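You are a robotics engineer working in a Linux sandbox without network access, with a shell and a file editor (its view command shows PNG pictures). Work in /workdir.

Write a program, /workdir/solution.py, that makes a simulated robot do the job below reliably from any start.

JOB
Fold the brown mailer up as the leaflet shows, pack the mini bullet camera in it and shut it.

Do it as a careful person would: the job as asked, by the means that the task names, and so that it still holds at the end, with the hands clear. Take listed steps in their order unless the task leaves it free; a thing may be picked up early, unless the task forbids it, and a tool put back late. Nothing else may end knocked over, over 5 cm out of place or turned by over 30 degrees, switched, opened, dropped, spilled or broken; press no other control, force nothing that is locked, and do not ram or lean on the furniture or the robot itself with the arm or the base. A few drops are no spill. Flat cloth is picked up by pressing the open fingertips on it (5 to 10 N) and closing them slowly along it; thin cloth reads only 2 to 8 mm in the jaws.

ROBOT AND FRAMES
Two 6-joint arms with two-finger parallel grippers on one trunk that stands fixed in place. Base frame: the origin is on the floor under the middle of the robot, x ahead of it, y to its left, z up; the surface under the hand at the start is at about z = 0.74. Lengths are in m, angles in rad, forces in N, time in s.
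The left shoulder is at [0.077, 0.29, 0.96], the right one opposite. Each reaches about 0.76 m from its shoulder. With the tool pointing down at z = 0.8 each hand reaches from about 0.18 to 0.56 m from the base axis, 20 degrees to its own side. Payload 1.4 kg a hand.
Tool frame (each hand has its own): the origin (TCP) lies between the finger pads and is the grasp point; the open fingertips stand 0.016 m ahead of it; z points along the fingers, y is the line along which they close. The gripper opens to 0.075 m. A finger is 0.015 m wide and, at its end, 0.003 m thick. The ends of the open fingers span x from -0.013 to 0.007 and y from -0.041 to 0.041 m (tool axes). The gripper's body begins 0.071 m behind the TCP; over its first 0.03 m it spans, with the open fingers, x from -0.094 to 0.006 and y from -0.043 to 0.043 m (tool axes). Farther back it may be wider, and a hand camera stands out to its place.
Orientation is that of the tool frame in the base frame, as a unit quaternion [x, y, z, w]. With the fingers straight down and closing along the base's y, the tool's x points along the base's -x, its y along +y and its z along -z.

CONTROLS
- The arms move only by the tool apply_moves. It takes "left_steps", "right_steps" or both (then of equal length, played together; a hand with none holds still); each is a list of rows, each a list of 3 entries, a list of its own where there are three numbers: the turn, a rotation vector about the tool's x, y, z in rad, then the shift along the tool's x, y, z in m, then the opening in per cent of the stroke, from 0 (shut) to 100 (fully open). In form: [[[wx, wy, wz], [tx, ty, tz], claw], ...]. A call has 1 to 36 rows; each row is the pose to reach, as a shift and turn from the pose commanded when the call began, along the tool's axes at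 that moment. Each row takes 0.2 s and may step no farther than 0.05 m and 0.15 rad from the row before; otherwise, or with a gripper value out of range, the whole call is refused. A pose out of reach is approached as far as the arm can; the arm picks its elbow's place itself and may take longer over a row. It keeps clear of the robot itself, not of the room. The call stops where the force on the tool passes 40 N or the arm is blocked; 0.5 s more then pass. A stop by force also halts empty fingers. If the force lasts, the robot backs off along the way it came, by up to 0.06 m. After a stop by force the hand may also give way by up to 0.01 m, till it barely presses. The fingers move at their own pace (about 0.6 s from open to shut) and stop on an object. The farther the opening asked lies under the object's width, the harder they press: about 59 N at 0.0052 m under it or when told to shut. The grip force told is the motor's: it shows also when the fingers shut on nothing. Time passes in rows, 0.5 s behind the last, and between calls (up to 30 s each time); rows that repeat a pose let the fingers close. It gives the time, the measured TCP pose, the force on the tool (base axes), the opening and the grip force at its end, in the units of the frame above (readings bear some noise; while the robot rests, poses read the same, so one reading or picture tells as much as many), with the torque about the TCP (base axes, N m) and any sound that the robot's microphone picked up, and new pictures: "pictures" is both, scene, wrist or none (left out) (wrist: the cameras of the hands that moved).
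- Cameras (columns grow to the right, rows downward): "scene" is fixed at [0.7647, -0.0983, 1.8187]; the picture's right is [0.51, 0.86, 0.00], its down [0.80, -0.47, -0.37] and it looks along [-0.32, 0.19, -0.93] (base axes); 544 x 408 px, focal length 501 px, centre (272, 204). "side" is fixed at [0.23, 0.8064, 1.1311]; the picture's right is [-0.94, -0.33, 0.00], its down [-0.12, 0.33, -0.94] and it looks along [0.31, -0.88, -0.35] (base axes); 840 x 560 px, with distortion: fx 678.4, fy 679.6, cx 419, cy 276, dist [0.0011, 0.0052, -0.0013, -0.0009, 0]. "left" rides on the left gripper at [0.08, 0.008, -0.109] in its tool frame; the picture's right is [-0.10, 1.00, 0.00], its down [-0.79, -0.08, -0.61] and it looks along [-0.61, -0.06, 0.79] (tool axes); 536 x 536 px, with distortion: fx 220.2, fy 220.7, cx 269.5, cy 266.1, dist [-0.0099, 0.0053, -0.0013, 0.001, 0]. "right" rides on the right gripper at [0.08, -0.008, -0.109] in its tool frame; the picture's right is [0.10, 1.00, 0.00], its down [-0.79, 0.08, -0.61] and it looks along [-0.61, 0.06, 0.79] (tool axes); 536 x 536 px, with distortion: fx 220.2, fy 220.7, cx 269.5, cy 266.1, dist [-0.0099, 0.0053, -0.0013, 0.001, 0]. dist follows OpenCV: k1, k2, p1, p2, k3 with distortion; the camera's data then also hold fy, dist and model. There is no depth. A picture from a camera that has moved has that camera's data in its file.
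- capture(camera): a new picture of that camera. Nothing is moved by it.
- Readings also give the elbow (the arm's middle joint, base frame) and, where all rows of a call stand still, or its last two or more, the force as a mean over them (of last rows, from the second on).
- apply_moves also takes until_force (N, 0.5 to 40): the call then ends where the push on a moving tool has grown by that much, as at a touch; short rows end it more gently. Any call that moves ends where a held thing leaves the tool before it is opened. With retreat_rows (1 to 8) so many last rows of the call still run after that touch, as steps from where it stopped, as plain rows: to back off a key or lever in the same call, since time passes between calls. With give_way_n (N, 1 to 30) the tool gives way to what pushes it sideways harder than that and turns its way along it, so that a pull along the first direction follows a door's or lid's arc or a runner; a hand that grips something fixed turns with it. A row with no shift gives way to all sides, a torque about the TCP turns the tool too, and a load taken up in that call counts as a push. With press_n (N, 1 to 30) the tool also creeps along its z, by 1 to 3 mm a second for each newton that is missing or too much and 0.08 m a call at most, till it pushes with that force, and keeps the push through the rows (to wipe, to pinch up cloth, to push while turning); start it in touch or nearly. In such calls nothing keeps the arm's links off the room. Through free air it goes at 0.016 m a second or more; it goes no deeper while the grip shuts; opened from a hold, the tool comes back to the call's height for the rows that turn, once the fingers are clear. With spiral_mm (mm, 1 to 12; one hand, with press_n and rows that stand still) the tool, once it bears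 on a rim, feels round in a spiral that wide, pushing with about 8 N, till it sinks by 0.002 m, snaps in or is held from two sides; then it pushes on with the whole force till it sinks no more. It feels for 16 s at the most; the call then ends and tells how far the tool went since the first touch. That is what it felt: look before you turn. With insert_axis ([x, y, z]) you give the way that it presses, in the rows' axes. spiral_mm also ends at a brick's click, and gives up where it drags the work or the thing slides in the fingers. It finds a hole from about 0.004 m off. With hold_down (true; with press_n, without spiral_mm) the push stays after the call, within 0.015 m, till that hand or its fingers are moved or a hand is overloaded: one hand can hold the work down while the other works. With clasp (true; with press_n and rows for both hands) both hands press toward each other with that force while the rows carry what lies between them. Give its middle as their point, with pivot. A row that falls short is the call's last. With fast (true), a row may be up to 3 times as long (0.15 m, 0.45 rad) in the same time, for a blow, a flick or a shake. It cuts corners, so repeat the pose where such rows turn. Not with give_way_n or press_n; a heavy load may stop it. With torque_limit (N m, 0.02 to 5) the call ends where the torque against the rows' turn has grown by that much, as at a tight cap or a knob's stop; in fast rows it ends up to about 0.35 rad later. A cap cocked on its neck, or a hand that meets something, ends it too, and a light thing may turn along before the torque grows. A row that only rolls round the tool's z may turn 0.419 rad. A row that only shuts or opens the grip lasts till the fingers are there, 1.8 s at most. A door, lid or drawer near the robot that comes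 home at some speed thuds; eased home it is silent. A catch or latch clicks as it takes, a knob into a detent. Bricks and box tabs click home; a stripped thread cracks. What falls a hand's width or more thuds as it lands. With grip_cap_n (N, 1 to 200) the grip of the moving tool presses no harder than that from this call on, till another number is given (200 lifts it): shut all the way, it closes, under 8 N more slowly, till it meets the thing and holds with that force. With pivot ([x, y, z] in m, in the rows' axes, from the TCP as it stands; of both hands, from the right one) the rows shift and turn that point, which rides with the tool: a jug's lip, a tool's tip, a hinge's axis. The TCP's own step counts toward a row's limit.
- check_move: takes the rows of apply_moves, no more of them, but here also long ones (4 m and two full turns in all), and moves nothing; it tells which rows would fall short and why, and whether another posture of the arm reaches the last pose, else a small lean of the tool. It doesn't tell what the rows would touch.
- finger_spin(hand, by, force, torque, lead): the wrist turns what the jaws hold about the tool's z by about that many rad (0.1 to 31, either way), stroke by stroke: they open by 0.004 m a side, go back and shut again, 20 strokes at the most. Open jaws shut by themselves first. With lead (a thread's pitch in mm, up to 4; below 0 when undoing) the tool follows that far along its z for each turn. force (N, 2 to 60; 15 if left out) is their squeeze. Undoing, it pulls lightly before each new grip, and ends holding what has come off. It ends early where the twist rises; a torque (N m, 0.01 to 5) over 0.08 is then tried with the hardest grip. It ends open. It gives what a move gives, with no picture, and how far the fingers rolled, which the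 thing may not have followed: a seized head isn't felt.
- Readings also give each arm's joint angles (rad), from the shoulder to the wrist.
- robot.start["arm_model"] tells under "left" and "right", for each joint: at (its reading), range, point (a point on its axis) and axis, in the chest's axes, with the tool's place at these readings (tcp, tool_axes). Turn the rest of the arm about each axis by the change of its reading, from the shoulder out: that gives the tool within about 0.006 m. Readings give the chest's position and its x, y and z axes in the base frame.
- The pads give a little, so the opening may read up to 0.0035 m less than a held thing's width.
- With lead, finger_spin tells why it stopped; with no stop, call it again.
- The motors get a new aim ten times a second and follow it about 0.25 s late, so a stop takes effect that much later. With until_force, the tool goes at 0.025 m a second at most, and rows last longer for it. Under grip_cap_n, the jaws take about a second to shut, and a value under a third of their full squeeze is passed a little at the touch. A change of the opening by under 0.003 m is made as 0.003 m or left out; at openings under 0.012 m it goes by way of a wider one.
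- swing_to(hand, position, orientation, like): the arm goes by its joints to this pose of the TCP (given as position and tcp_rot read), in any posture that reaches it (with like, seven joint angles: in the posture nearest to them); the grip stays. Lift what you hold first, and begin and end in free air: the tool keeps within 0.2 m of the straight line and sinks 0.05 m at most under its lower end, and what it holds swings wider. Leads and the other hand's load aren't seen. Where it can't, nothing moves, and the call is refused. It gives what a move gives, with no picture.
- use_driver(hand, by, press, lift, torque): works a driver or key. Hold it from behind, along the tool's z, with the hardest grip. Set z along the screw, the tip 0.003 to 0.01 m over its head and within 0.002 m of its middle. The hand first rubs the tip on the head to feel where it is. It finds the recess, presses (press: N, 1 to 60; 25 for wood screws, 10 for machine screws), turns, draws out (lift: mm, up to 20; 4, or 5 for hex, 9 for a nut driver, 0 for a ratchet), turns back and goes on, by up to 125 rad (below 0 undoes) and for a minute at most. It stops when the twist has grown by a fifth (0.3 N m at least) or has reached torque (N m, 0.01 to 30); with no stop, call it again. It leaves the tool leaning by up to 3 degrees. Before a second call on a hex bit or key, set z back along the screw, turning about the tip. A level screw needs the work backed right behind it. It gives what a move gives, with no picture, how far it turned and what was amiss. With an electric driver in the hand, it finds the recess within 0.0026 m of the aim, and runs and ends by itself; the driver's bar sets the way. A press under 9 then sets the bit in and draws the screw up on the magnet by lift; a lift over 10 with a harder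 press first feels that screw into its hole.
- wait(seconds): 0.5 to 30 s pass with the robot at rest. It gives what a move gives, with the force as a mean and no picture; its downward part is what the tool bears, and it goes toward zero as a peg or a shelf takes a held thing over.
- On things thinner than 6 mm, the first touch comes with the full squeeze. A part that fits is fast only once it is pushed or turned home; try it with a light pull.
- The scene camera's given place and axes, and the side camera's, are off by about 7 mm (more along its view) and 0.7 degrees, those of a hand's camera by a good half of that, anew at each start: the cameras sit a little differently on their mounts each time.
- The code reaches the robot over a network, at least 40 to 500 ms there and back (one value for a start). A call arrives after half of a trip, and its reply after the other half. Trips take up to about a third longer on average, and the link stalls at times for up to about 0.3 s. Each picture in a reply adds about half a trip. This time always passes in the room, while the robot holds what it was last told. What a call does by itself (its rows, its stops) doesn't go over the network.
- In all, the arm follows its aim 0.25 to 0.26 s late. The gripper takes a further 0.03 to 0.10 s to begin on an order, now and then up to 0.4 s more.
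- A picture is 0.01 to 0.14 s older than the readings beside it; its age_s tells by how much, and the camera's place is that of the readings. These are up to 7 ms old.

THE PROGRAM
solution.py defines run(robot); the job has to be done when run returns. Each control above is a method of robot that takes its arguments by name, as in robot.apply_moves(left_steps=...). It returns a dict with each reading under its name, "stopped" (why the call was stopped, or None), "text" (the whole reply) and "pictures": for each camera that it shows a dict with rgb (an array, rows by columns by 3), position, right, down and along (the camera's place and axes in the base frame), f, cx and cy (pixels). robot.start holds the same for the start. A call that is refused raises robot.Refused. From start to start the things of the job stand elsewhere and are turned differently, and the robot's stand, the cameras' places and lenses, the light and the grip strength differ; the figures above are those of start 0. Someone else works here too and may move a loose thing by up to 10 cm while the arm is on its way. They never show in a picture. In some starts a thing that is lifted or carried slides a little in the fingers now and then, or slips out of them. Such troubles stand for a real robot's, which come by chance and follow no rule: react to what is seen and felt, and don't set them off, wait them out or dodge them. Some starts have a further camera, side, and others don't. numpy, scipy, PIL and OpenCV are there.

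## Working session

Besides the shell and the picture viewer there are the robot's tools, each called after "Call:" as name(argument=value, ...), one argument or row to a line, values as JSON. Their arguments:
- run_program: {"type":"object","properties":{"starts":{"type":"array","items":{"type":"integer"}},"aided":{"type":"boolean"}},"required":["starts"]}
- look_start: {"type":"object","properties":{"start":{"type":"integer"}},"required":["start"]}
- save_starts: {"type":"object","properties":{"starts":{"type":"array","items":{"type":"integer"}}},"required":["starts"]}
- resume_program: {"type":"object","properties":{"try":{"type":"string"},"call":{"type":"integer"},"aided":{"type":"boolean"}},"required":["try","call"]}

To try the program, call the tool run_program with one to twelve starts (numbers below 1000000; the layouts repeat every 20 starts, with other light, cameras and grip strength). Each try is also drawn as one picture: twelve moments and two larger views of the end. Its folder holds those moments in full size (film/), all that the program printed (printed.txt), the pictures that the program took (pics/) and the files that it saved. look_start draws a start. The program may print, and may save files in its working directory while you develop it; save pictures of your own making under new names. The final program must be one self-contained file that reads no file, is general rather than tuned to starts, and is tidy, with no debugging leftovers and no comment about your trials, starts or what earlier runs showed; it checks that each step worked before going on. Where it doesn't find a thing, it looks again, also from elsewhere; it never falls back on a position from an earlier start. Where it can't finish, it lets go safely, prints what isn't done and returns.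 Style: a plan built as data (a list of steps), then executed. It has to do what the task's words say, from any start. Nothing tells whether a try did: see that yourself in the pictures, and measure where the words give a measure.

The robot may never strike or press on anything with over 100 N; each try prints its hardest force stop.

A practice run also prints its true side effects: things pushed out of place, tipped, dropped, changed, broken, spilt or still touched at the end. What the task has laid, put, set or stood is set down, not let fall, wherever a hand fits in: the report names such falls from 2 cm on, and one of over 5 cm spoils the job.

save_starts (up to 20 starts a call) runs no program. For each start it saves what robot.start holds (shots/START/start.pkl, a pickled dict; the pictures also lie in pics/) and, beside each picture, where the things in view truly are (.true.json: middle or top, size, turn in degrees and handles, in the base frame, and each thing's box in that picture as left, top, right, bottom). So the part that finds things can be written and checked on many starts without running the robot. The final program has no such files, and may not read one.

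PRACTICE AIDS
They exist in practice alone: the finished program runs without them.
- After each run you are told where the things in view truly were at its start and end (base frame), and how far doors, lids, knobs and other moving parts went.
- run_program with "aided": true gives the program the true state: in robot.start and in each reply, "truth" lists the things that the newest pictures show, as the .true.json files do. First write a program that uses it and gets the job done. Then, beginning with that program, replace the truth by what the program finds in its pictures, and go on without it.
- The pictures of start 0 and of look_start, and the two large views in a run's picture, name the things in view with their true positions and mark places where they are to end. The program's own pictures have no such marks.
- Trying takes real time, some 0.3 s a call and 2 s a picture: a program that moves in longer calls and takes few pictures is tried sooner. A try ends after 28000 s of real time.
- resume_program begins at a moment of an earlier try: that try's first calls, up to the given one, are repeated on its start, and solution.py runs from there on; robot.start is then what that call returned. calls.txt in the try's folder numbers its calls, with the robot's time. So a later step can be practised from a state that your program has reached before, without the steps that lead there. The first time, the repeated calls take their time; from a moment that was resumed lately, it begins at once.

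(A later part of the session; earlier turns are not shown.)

View /workdir/dev/m.png

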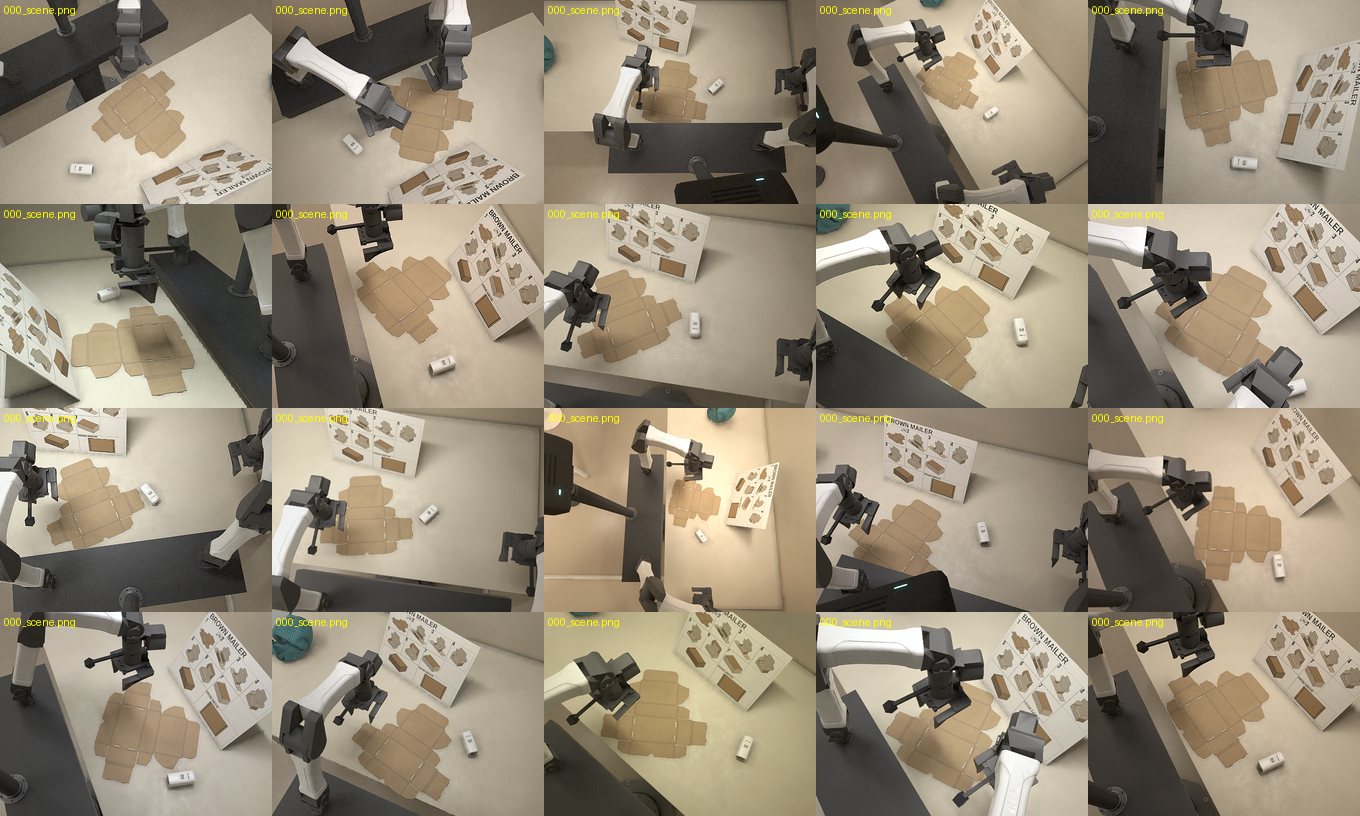

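```bash
cd /workdir; ls -la . src dev | head -120
```

```text
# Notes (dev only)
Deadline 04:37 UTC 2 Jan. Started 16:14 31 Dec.
.:
total 92
drwxr-xr-x  9 agent agent  4096 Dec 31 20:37 .
drwxr-xr-x 22 root  root   4096 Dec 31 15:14 ..
drwxr-xr-x  2 agent agent  4096 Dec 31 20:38 __pycache__
drwxr-xr-x  2 agent agent  4096 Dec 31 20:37 dev
drwxr-xr-x  2 agent agent  4096 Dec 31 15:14 pics
drwxr-xr-x 52 agent agent  4096 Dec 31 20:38 runs
drwxr-xr-x 22 agent agent  4096 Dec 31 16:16 shots
-rw-r--r--  1 agent agent 46811 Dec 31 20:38 solution.py
drwxr-xr-x  2 agent agent  4096 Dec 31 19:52 src
drwxr-xr-x  3 agent agent  4096 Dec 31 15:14 start0

dev:
total 58116
drwxr-xr-x 2 agent agent     4096 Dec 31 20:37 .
drwxr-xr-x 9 agent agent     4096 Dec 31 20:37 ..
-rw-r--r-- 1 agent agent     1014 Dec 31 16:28 a3.py
-rw-r--r-- 1 agent agent     3496 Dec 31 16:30 a4.py
-rw-r--r-- 1 agent agent     1214 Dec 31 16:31 a5.py
-rw-r--r-- 1 agent agent      386 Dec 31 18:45 build.py
-rw-r--r-- 1 agent agent      944 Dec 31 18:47 crop.py
-rw-r--r-- 1 agent agent     1301 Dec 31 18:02 dry.py
-rw-r--r-- 1 agent agent      787 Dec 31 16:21 e1.py
-rw-r--r-- 1 agent agent      845 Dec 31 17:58 e10.py
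-rw-r--r-- 1 agent agent     1293 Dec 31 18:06 e11.py
-rw-r--r-- 1 agent agent      994 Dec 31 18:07 e12.py
-rw-r--r-- 1 agent agent     1210 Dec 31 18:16 e13.py
-rw-r--r-- 1 agent agent      881 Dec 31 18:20 e14.py
-rw-r--r-- 1 agent agent      655 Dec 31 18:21 e15.py
-rw-r--r-- 1 agent agent      689 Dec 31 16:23 e2.py
-rw-r--r-- 1 agent agent      817 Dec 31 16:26 e3.py
-rw-r--r-- 1 agent agent      833 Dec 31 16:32 e4.py
-rw-r--r-- 1 agent agent      883 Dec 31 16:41 e5.py
-rw-r--r-- 1 agent agent      769 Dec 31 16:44 e6.py
-rw-r--r-- 1 agent agent      941 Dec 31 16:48 e7.py
-rw-r--r-- 1 agent agent     1170 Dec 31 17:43 e8.py
-rw-r--r-- 1 agent agent     1137 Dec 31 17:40 e9.py
-rw-r--r-- 1 agent agent 42518958 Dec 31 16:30 fits.pkl
-rw-r--r-- 1 agent agent     1050 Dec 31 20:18 g1.py
-rw-r--r-- 1 agent agent     1178 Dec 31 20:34 g2.py
-rw-r--r-- 1 agent agent      654 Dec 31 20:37 g3.py
-rw-r--r-- 1 agent agent      867 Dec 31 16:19 geo.py
-rw-r--r-- 1 agent agent  1686784 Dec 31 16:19 grip.png
-rw-r--r-- 1 agent agent     1115 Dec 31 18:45 h.py
-rw-r--r-- 1 agent agent      700 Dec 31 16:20 kin0.py
-rw-r--r-- 1 agent agent  1313897 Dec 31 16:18 leaf.png
-rw-r--r-- 1 agent agent     1139 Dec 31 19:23 lg.py
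-rw-r--r-- 1 agent agent      475 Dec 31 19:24 lg2.py
-rw-r--r-- 1 agent agent     7412 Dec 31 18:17 lib.py
-rw-r--r-- 1 agent agent     7914 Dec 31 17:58 lib1.py
-rw-r--r-- 1 agent agent  1706383 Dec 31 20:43 m.png
-rw-r--r-- 1 agent agent     1206 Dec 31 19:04 mc.py
-rwxr-xr-x 1 agent agent       94 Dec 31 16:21 mk.sh
-rw-r--r-- 1 agent agent      714 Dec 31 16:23 mont.py
-rw-r--r-- 1 agent agent      275 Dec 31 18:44 off.py
-rw-r--r-- 1 agent agent  1102862 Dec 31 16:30 ortho.png
-rw-r--r-- 1 agent agent  1357916 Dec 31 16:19 rect.png
-rw-r--r-- 1 agent agent  3271869 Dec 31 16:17 scenes0.png
-rw-r--r-- 1 agent agent  2999446 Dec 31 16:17 scenes1.png
-rw-r--r-- 1 agent agent  3287458 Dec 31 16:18 sides.png
-rw-r--r-- 1 agent agent    11327 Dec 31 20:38 sim.py
-rw-r--r-- 1 agent agent      737 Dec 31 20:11 st.py
-rw-r--r-- 1 agent agent     2307 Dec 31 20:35 state.pkl
-rw-r--r-- 1 agent agent      690 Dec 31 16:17 sum.py
-rw-r--r-- 1 agent agent      510 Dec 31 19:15 t1.py
-rw-r--r-- 1 agent agent     3561 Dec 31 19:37 truthjob.py
-rw-r--r-- 1 agent agent      725 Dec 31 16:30 vis.py
-rw-r--r-- 1 agent agent      181 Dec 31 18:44 x1.py
-rw-r--r-- 1 agent agent      853 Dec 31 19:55 x10.py
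-rw-r--r-- 1 agent agent      630 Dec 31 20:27 x11.py
-rw-r--r-- 1 agent agent      537 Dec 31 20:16 x12.py
-rw-r--r-- 1 agent agent      288 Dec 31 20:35 x13.py
-rw-r--r-- 1 agent agent      584 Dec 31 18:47 x2.py
-rw-r--r-- 1 agent agent      898 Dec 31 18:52 x3.py
-rw-r--r-- 1 agent agent      595 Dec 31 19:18 x4.py
-rw-r--r-- 1 agent agent      551 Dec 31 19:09 x5.py
-rw-r--r-- 1 agent agent     1047 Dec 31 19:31 x6.py
-rw-r--r-- 1 agent agent      126 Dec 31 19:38 x7.py
-rw-r--r-- 1 agent agent      584 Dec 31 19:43 x8.py
-rw-r--r-- 1 agent agent      280 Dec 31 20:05 x9.py

src:
total 48
drwxr-xr-x 2 agent agent  4096 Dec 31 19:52 .
drwxr-xr-x 9 agent agent  4096 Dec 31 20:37 ..
-rw-r--r-- 1 agent agent 18257 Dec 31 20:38 a_core.py
-rw-r--r-- 1 agent agent 18338 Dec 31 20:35 d_steps.py
```

```bash
cd /workdir; cat src/a_core.py
```

```text
"""Fold a roll-end mailer from its flat blank, pack the bullet camera and shut the lid.

Lengths are in mm, forces in N and angles in degrees unless a name says otherwise; joint angles are in rad.
The mailer's frame lies under the middle of its floor: u toward the lid, v to the left, z up.
"""
import re
from dataclasses import dataclass, field, replace
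from functools import partial
from itertools import product

import cv2
import numpy as np
from scipy.spatial.transform import Rotation

# ---------------------------------------------------------------- geometry

TABLE_Z = 740.0
SIDES = {'left': 1, 'right': -1}
OTHER = {'left': 'right', 'right': 'left'}


class Trouble(Exception):
    """A step did not go as planned."""


def sin(degrees):
    return np.sin(np.radians(degrees))


def cos(degrees):
    return np.cos(np.radians(degrees))


def atan(y, x):
    return np.degrees(np.arctan2(y, x))


def rigid(position=(0, 0, 0), axes=np.eye(3)):
    frame = np.eye(4)
    frame[:3, :3], frame[:3, 3] = axes, position
    return frame


def shift(x=0.0, y=0.0, z=0.0):
    return rigid((x, y, z))


def turn(x=0.0, y=0.0, z=0.0):
    """The frame turned by this rotation vector."""
    return rigid(axes=cv2.Rodrigues(np.radians([x, y, z], dtype=float))[0])


def inverse(frame):
    return rigid(-frame[:3, :3].T @ frame[:3, 3], frame[:3, :3].T)


def place(frame, points):
    return np.asarray(points, float) @ frame[:3, :3].T + frame[:3, 3]


def rotvec(frame):
    return Rotation.from_matrix(frame[:3, :3]).as_rotvec(degrees=True)


def heading(frame):
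    return atan(frame[1, 0], frame[0, 0])


def gap(a, b):
    """Distance and angle between two frames."""
    step = inverse(a) @ b
    return np.linalg.norm(step[:3, 3]), np.linalg.norm(rotvec(step))


def between(a, b, part):
    step = inverse(a) @ b
    return a @ shift(*part * step[:3, 3]) @ turn(*part * rotvec(step))


# ---------------------------------------------------------------- the mailer

CARD = 2.8
CREASE_STRENGTH = 0.9       # the moment that folds a crease, in N mm for each mm of its length
ELASTIC = 17.0              # a crease bent no farther than this springs back fully
KEPT = 0.63                 # the part of any further bend that stays


@dataclass
class Panel:
    parent: str
    crease: np.ndarray      # on the flat blank: x toward the panel, y along the crease, z out of the inner face
    outline: np.ndarray     # (u, v) on the flat blank

    def __post_init__(self):
        own = place(inverse(self.crease), np.c_[self.outline, np.zeros(len(self.outline))])
        self.length = own[:, 0].max()
        self.bounds = own[:, :2].min(axis=0), own[:, :2].max(axis=0)
        self.strength = CREASE_STRENGTH * np.ptp(own[own[:, 0] < 1, 1])


def cut_pattern():
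    def panel(parent, u, v, direction, outline):
        return Panel(parent, shift(u, v, CARD / 2) @ turn(z=direction), np.array(outline, float))

    def mirrored(half):
        return half + [(u, -v) for u, v in half[::-1]]

    panels = {
        'floor': panel(None, 0, 0, 0, mirrored([(-54, 93.3), (54, 93.3)])),
        'front wall': panel('floor', -54, 0, 180, mirrored([(-112, 90), (-54, 90)])),
        'back wall': panel('floor', 54, 0, 0, mirrored([(54, 90), (112, 90)])),
        'lid': panel('back wall', 112, 0, 0, mirrored([(112, 82), (216.6, 82)])),
        'tuck flap': panel('lid', 216.6, 0, 0, mirrored([(216.6, 78), (250, 77), (262, 72), (267.5, 60)])),
    }
    ear = [(57, 90), (110, 90), (110, 113), (95, 138), (60, 138), (57, 135)]
    for side, s in SIDES.items():
        for name, parent, u, v, outline in [
            ('front ear', 'front wall', -83.5, 90, [(-u, v) for u, v in ear]),
            ('back ear', 'back wall', 83.5, 90, ear),
            ('outer wall', 'floor', 0, 93.3, [(-55, 93.3), (55, 93.3), (55, 151.3), (-55, 151.3)]),
            ('wall top', f'{side} outer wall', 0, 151.3, [(-51, 151.3), (51, 151.3), (51, 158), (-51, 158)]),
            ('inner wall', f'{side} wall top', 0, 158, [(-51, 158), (51, 158), (48, 213), (-48, 213)]),
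            ('lid wing', 'lid', 162, 82, [(114, 82), (120, 101), (136, 119), (160, 131), (193, 131), (210, 82)]),
        ]:
            panels[f'{side} {name}'] = panel(parent, u, s * v, s * 90, [(a, s * b) for a, b in outline])
    return panels


PANELS = cut_pattern()


@dataclass
class Mailer:
    frame: np.ndarray
    angles: dict = field(default_factory=lambda: dict.fromkeys(PANELS, 0.0))

    def carried(self, name):
        """Takes points of the flat blank to where this panel has carried them, in the base frame."""
        panel = PANELS[name]
        if panel.parent is None:
            return self.frame
        return self.crease(name) @ turn(y=-self.angles[name]) @ inverse(panel.crease)

    def crease(self, name):
        return self.carried(PANELS[name].parent) @ PANELS[name].crease

    def face(self, name):
        """The crease's frame, turned with its panel."""
        return self.crease(name) @ turn(y=-self.angles[name])

    def folded(self, angles):
        return Mailer(self.frame, {**self.angles, **angles})

    def toward(self, station, part):
        """The mailer so far on its way to a station (x, y, heading) on the table."""
        first = np.r_[self.frame[:2, 3], heading(self.frame)]
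        x, y, yaw = first + part * (station - first)
        return Mailer(shift(x, y, TABLE_Z) @ turn(z=yaw), self.angles)

    def spring(self, name, angle):
        """The moment that bends a crease from where it rests to this angle."""
        rest = self.angles[name]
        farthest = max(angle, rest / KEPT + ELASTIC)
        return PANELS[name].strength * (angle - max(rest, KEPT * (angle - ELASTIC))) / (farthest - KEPT * (farthest - ELASTIC))

    def corners(self):
        return np.vstack([place(self.carried(name), np.c_[panel.outline, np.full(len(panel.outline), CARD / 2)])
                          for name, panel in PANELS.items()])


# ---------------------------------------------------------------- the arms

DOWN = rigid(axes=np.diag([-1.0, 1.0, -1.0]))
TIP = np.array([-2.0, 0.0, 16.0])
WRIST = np.array([-44.0, 0.0, -166.3])
HAND = np.array([*product((-94, 6), (-43, 43), (-71, -101)), *product((70, 105), (-22, 22), (-98, -135)),
                 *product((-78, -10), (-34, 34), (-200,))], float)
STAND_X, STAND_Z = 172.0, 902.0
STROKE = 75.0
ZERO = np.array([0, 0, 1, 1, 1, 0]) * np.pi / 2
LOWER = np.array([-2.583, -1.535, 0.4, -1.535, 0.035, -2.059])
UPPER = np.array([3.019, 2.059, 3.054, 1.535, 3.106, 2.059])
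STIFFNESS = np.array([80, 80, 80, 10, 10, 10]) * 1000.0     # N mm / rad
SAG = 3.0                           # how far the readings sink under a firm press
DEAD_BAND = np.array([4, 13, 9, 9, 9, 5.5]) / 1000


def forward(side, joints):
    """The tool's frame and its Jacobian."""
    s = SIDES[side]
    points = [(60, 919), (80, 960), (80, 1224), (325, 1284), (325, 1210), (325, 1210)]
    axes = [(0, 0, -s), (0, 1, 0), (0, 1, 0), (0, 1, 0), (s, 0, 0), (0, 0, s)]
    frame, lines = np.eye(4), []
    for (x, z), axis, angle in zip(points, np.array(axes), np.degrees(joints - ZERO)):
        lines.append((place(frame, (x, 300 * s, z)), frame[:3, :3] @ axis))
        frame = frame @ shift(x, 300 * s, z) @ turn(*axis * angle) @ shift(-x, -300 * s, -z)
    tool = frame @ shift(281, 300 * s, 1043.7) @ DOWN
    points, axes = np.swapaxes(lines, 0, 1)
    return tool, np.vstack([np.cross(axes, tool[:3, 3] - points).T, axes.T])


def backward(side, tool):
    """The joint angles for a tool frame; the elbow's is out of its range where the arm is too short."""
    s = SIDES[side]
    x, y, z = place(tool, WRIST) - (60, 300 * s, 960)
    azimuth = np.arctan2(y, x)
    m = turn(z=-np.degrees(azimuth)) @ tool @ DOWN
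    pitch, lean, roll = np.arctan2(m[0, 2], m[2, 2]), -np.arcsin(m[1, 2]), np.arctan2(m[1, 0], m[1, 1])
    out, up = np.hypot(x, y) - 20 + 74 * np.sin(pitch), z + 74 * np.cos(pitch)
    upper, fore, crank = 264, np.hypot(245, 60), np.arctan2(245, 60)
    bend = np.arccos(np.clip((out ** 2 + up ** 2 - upper ** 2 - fore ** 2) / (2 * upper * fore), -1, 1))
    shoulder = np.arctan2(out, up) - np.arctan2(fore * np.sin(bend), upper + fore * np.cos(bend))
    return ZERO + (-s * azimuth, shoulder, bend - crank, pitch - shoulder - bend + crank, s * lean, s * roll)


def margin(joints):
    return min((joints - LOWER).min(), (UPPER - joints).min())


@dataclass
class Aim:
    """Where a hand truly is to be, how far open, and what it presses with there (base axes)."""
    tool: np.ndarray
    width: float = 0.0
    force: np.ndarray = field(default_factory=lambda: np.zeros(3))
    moment: np.ndarray = field(default_factory=lambda: np.zeros(3))     # about the TCP, N mm

    def toward(self, other, part):
        mixed = [a + part * (b - a) for a, b in
                 [(self.width, other.width), (self.force, other.force), (self.moment, other.moment)]]
        return Aim(between(self.tool, other.tool, part), *mixed)

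    def moved(self, x=0.0, y=0.0, z=0.0):
        return Aim(shift(x, y, z) @ self.tool, self.width)

    def drawn_back(self, distance):
        return Aim(self.tool @ shift(z=-distance), self.width)

    def opened(self, width):
        return replace(self, width=width)

    def pushing(self, force):
        return Aim(self.tool, self.width, force, np.cross(self.tool[:3, :3] @ TIP, force))


def aim(frame, point, attitude, width=0.0, finger=0, force=(0, 0, 0), moment=(0, 0, 0)):
    """Puts the middle of the fingertips, or the tip of the finger on that side of the tool's y, on a point.

    All is given in `frame`; `attitude` turns the hand from pointing down that frame's z.
    """
    tip = TIP + (0, finger * width / 2, 0)
    tool = frame @ shift(*point) @ attitude @ DOWN @ shift(*-tip)
    force = frame[:3, :3] @ force
    return Aim(tool, width, force, frame[:3, :3] @ moment + np.cross(tool[:3, :3] @ tip, force))


def motor_joints(side, goal, offsets=0.0):
    """The joint angles that reach an aim, and how far beyond them the soft joints must be told to go."""
    joints = backward(side, goal.tool)
    return joints - offsets, forward(side, joints)[1].T @ np.r_[goal.force, goal.moment] / STIFFNESS


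def reach_margin(side, path):
    return min(margin(sum(motor_joints(side, goal))) for goal in path)


def room(goal):
    """How far the hand's body and camera keep from the table and from the robot's own stand."""
    x, _, z = place(goal.tool, HAND).T
    return min(z.min() - TABLE_Z, np.maximum(x - STAND_X, z - STAND_Z).min())


def ease(side, path):
    """Above 1 where a way is well within reach and clear, below 0 where it cannot be gone."""
    return min(reach_margin(side, path) / 0.15, min(map(room, path)) / 20)


def easiest(side, make, **choices):
    """Of all ways that `make` lays out, the first that is easy to go, else the easiest."""
    best = (0.0, None, None)
    for values in product(*choices.values()):
        choice = dict(zip(choices, values))
        ways = make(**choice)
        score = ease(side, [goal for way in ways.values() for goal in way])
        if score > best[0]:
            best = (score, ways, choice)
        if score >= 1:
            break
    if best[1] is None:
        raise Trouble(f'the {side} arm cannot get there')
    return best[1]


def read_tool(reading, side):
    return rigid(np.multiply(reading[f'{side}_position'], 1000), Rotation.from_quat(reading[f'{side}_tcp_rot']).as_matrix())


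class Arm:
    """Turns aims into commands: it allows for the joints' offsets, softness and friction."""

    def __init__(self, side, reading):
        self.side = side
        self.offsets = np.zeros(6)      # true minus read joint angles
        self.rest_at(reading)

    def rest_at(self, reading):
        self.commanded = read_tool(reading, self.side)
        self.joints = backward(self.side, self.commanded)
        self.drag = np.zeros(6)         # the way each joint last moved
        self.aim = Aim(forward(self.side, self.joints + self.offsets)[0], reading[f'{self.side}_width'] * 1000)

    def command_for(self, goal):
        joints, give = motor_joints(self.side, goal, self.offsets)
        self.drag = np.clip(self.drag + (joints - self.joints) / 0.002, -1, 1)
        self.joints, self.aim = joints, goal
        return forward(self.side, np.clip(joints + give + DEAD_BAND * self.drag, LOWER + 0.004, UPPER - 0.004))[0]

    def row(self, command, width):
        step = inverse(self.commanded) @ command
        return [np.radians(rotvec(step)).tolist(), (step[:3, 3] / 1000).tolist(), float(np.clip(100 * width / STROKE, 0, 100))]


class Arms:
    def __init__(self, robot):
        self.robot = robot
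        self.reading = robot.start
        self.clicks = 0
        self.arm = {side: Arm(side, robot.start) for side in SIDES}

    def width(self, side):
        return self.reading[f'{side}_width'] * 1000

    def tool(self, side):
        """Where the tool truly is, as far as the readings tell."""
        return forward(side, backward(side, read_tool(self.reading, side)) + self.arm[side].offsets)[0]

    def move(self, side, path, pace=20.0, rest=1, grip=None):
        """Takes a hand through a list of aims, at about `pace` mm a row."""
        arm = self.arm[side]
        goals, last = [], arm.aim
        for goal in path:
            distance, angle = gap(last.tool, goal.tool)
            count = int(np.ceil(max(distance / pace, angle / (2 + pace / 5), np.linalg.norm(goal.force - last.force) / 4,
                                    abs(goal.width - last.width) / (2 * pace), 1)))
            goals += [last.toward(goal, (i + 1) / count) for i in range(count)]
            last = goal
        if reach_margin(side, goals) < -0.12:
            raise Trouble(f'the {side} arm cannot reach')
        goals += [last] * rest
        rows, command = [], arm.commanded
        for number, goal in enumerate(goals):
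            start, command = command, arm.command_for(goal)
            distance, angle = gap(start, command)
            count = int(np.ceil(max(distance / 47, angle / 8.3, 1)))
            rows += [(between(start, command, (i + 1) / count), goal.width, number) for i in range(count)]
        for first in range(0, len(rows), 36):
            part = rows[first:first + 36]
            options = {f'{side}_steps': [arm.row(command, width) for command, width, _ in part]}
            if grip:
                options['grip_cap_n'] = grip
            self.reading = self.robot.apply_moves(**options)
            arm.commanded = part[-1][0]
            self.clicks += self.reading['text'].count('click')
            stop = self.reading['stopped']
            if stop:
                self.take_up(side)
            if stop and 'left the tool' in stop:
                row = min(map(int, re.findall(r'row (\d+)', stop) + [len(part)]))
                return self.move(side, goals[part[row - 1][2]:], pace=40, rest=0)
            if stop or 'out of reach' in self.reading['text']:
                arm.rest_at(self.reading)
                raise Trouble(f'the {side} arm was stopped: {stop or [l for l in self.reading["text"].splitlines() if "reach" in l]}')

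    def take_up(self, side):
        """A stop leaves both hands where they are; the other one takes up its push again."""
        held = self.arm[OTHER[side]].aim
        for arm in self.arm.values():
            arm.rest_at(self.reading)
        if np.any(held.force):
            self.move(OTHER[side], [held])

    def settle(self, side, most=10.0, rounds=3, tolerance=2.0):
        """Pushes on, with up to `most` N, till the hand has truly reached its aim."""
        arm = self.arm[side]
        for _ in range(rounds):
            goal = arm.aim
            if np.linalg.norm(place(goal.tool, TIP) - place(self.tool(side), TIP)) < tolerance:
                return
            joints = backward(side, goal.tool)
            missing = joints - backward(side, self.tool(side))
            loaded = missing * arm.drag > 0
            arm.drag = np.where(np.abs(missing) > 0.002, np.sign(missing), arm.drag)
            load = np.r_[goal.force, goal.moment] + np.linalg.solve(forward(side, joints)[1].T, STIFFNESS * missing * loaded)
            load *= most / max(most, np.linalg.norm(load[:3]))
            self.move(side, [replace(goal, force=load[:3], moment=load[3:])])

    def press(self, side, goal):
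        """Sets the fingertips down at an aim, and only then builds up its force. Tells how much higher they met something."""
        free = Aim(goal.tool, goal.width)
        self.move(side, [free.moved(z=9)], pace=15, rest=0)
        self.settle(side, 3, 1)
        self.move(side, [free.moved(z=-6)], pace=5)
        higher = np.clip((self.tool(side) - goal.tool)[2, 3] - SAG, -10, 6)
        self.move(side, [replace(goal, tool=shift(z=higher) @ goal.tool)])
        return higher

    def travel(self, side, goal, clearance=0.0):
        """Goes to an aim through free air, by the joints, with the fingertips at least that high on the way."""
        here = self.arm[side].aim
        ends = [backward(side, end.tool) for end in (here, goal)]
        distance, angle = gap(here.tool, goal.tool)
        count = int(np.ceil(max(distance / 40, np.abs(ends[1] - ends[0]).max() / 0.12, 2)))
        path = []
        for part in np.arange(1, count) / count:
            tool = forward(side, ends[0] + part * (ends[1] - ends[0]))[0]
            floor = max(TABLE_Z + clearance, min(place(end.tool, TIP)[2] for end in (here, goal)))
            path.append(Aim(shift(z=max(0, floor - place(tool, TIP)[2])) @ tool, goal.width))
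        self.move(side, path + [goal], pace=45)
        self.anchor(side)

    def anchor(self, side):
        """Rows are relative to the last command; where the readings show that it was lost, it is given anew."""
        arm = self.arm[side]
        joints = backward(side, arm.commanded)
        if np.any(np.abs(backward(side, read_tool(self.reading, side)) - joints) > 2 * DEAD_BAND):
            self.reading = self.robot.swing_to(hand=side, position=(arm.commanded[:3, 3] / 1000).tolist(), like=np.insert(joints, 2, 0).tolist(),
                                               orientation=Rotation.from_matrix(arm.commanded[:3, :3]).as_quat().tolist())
```

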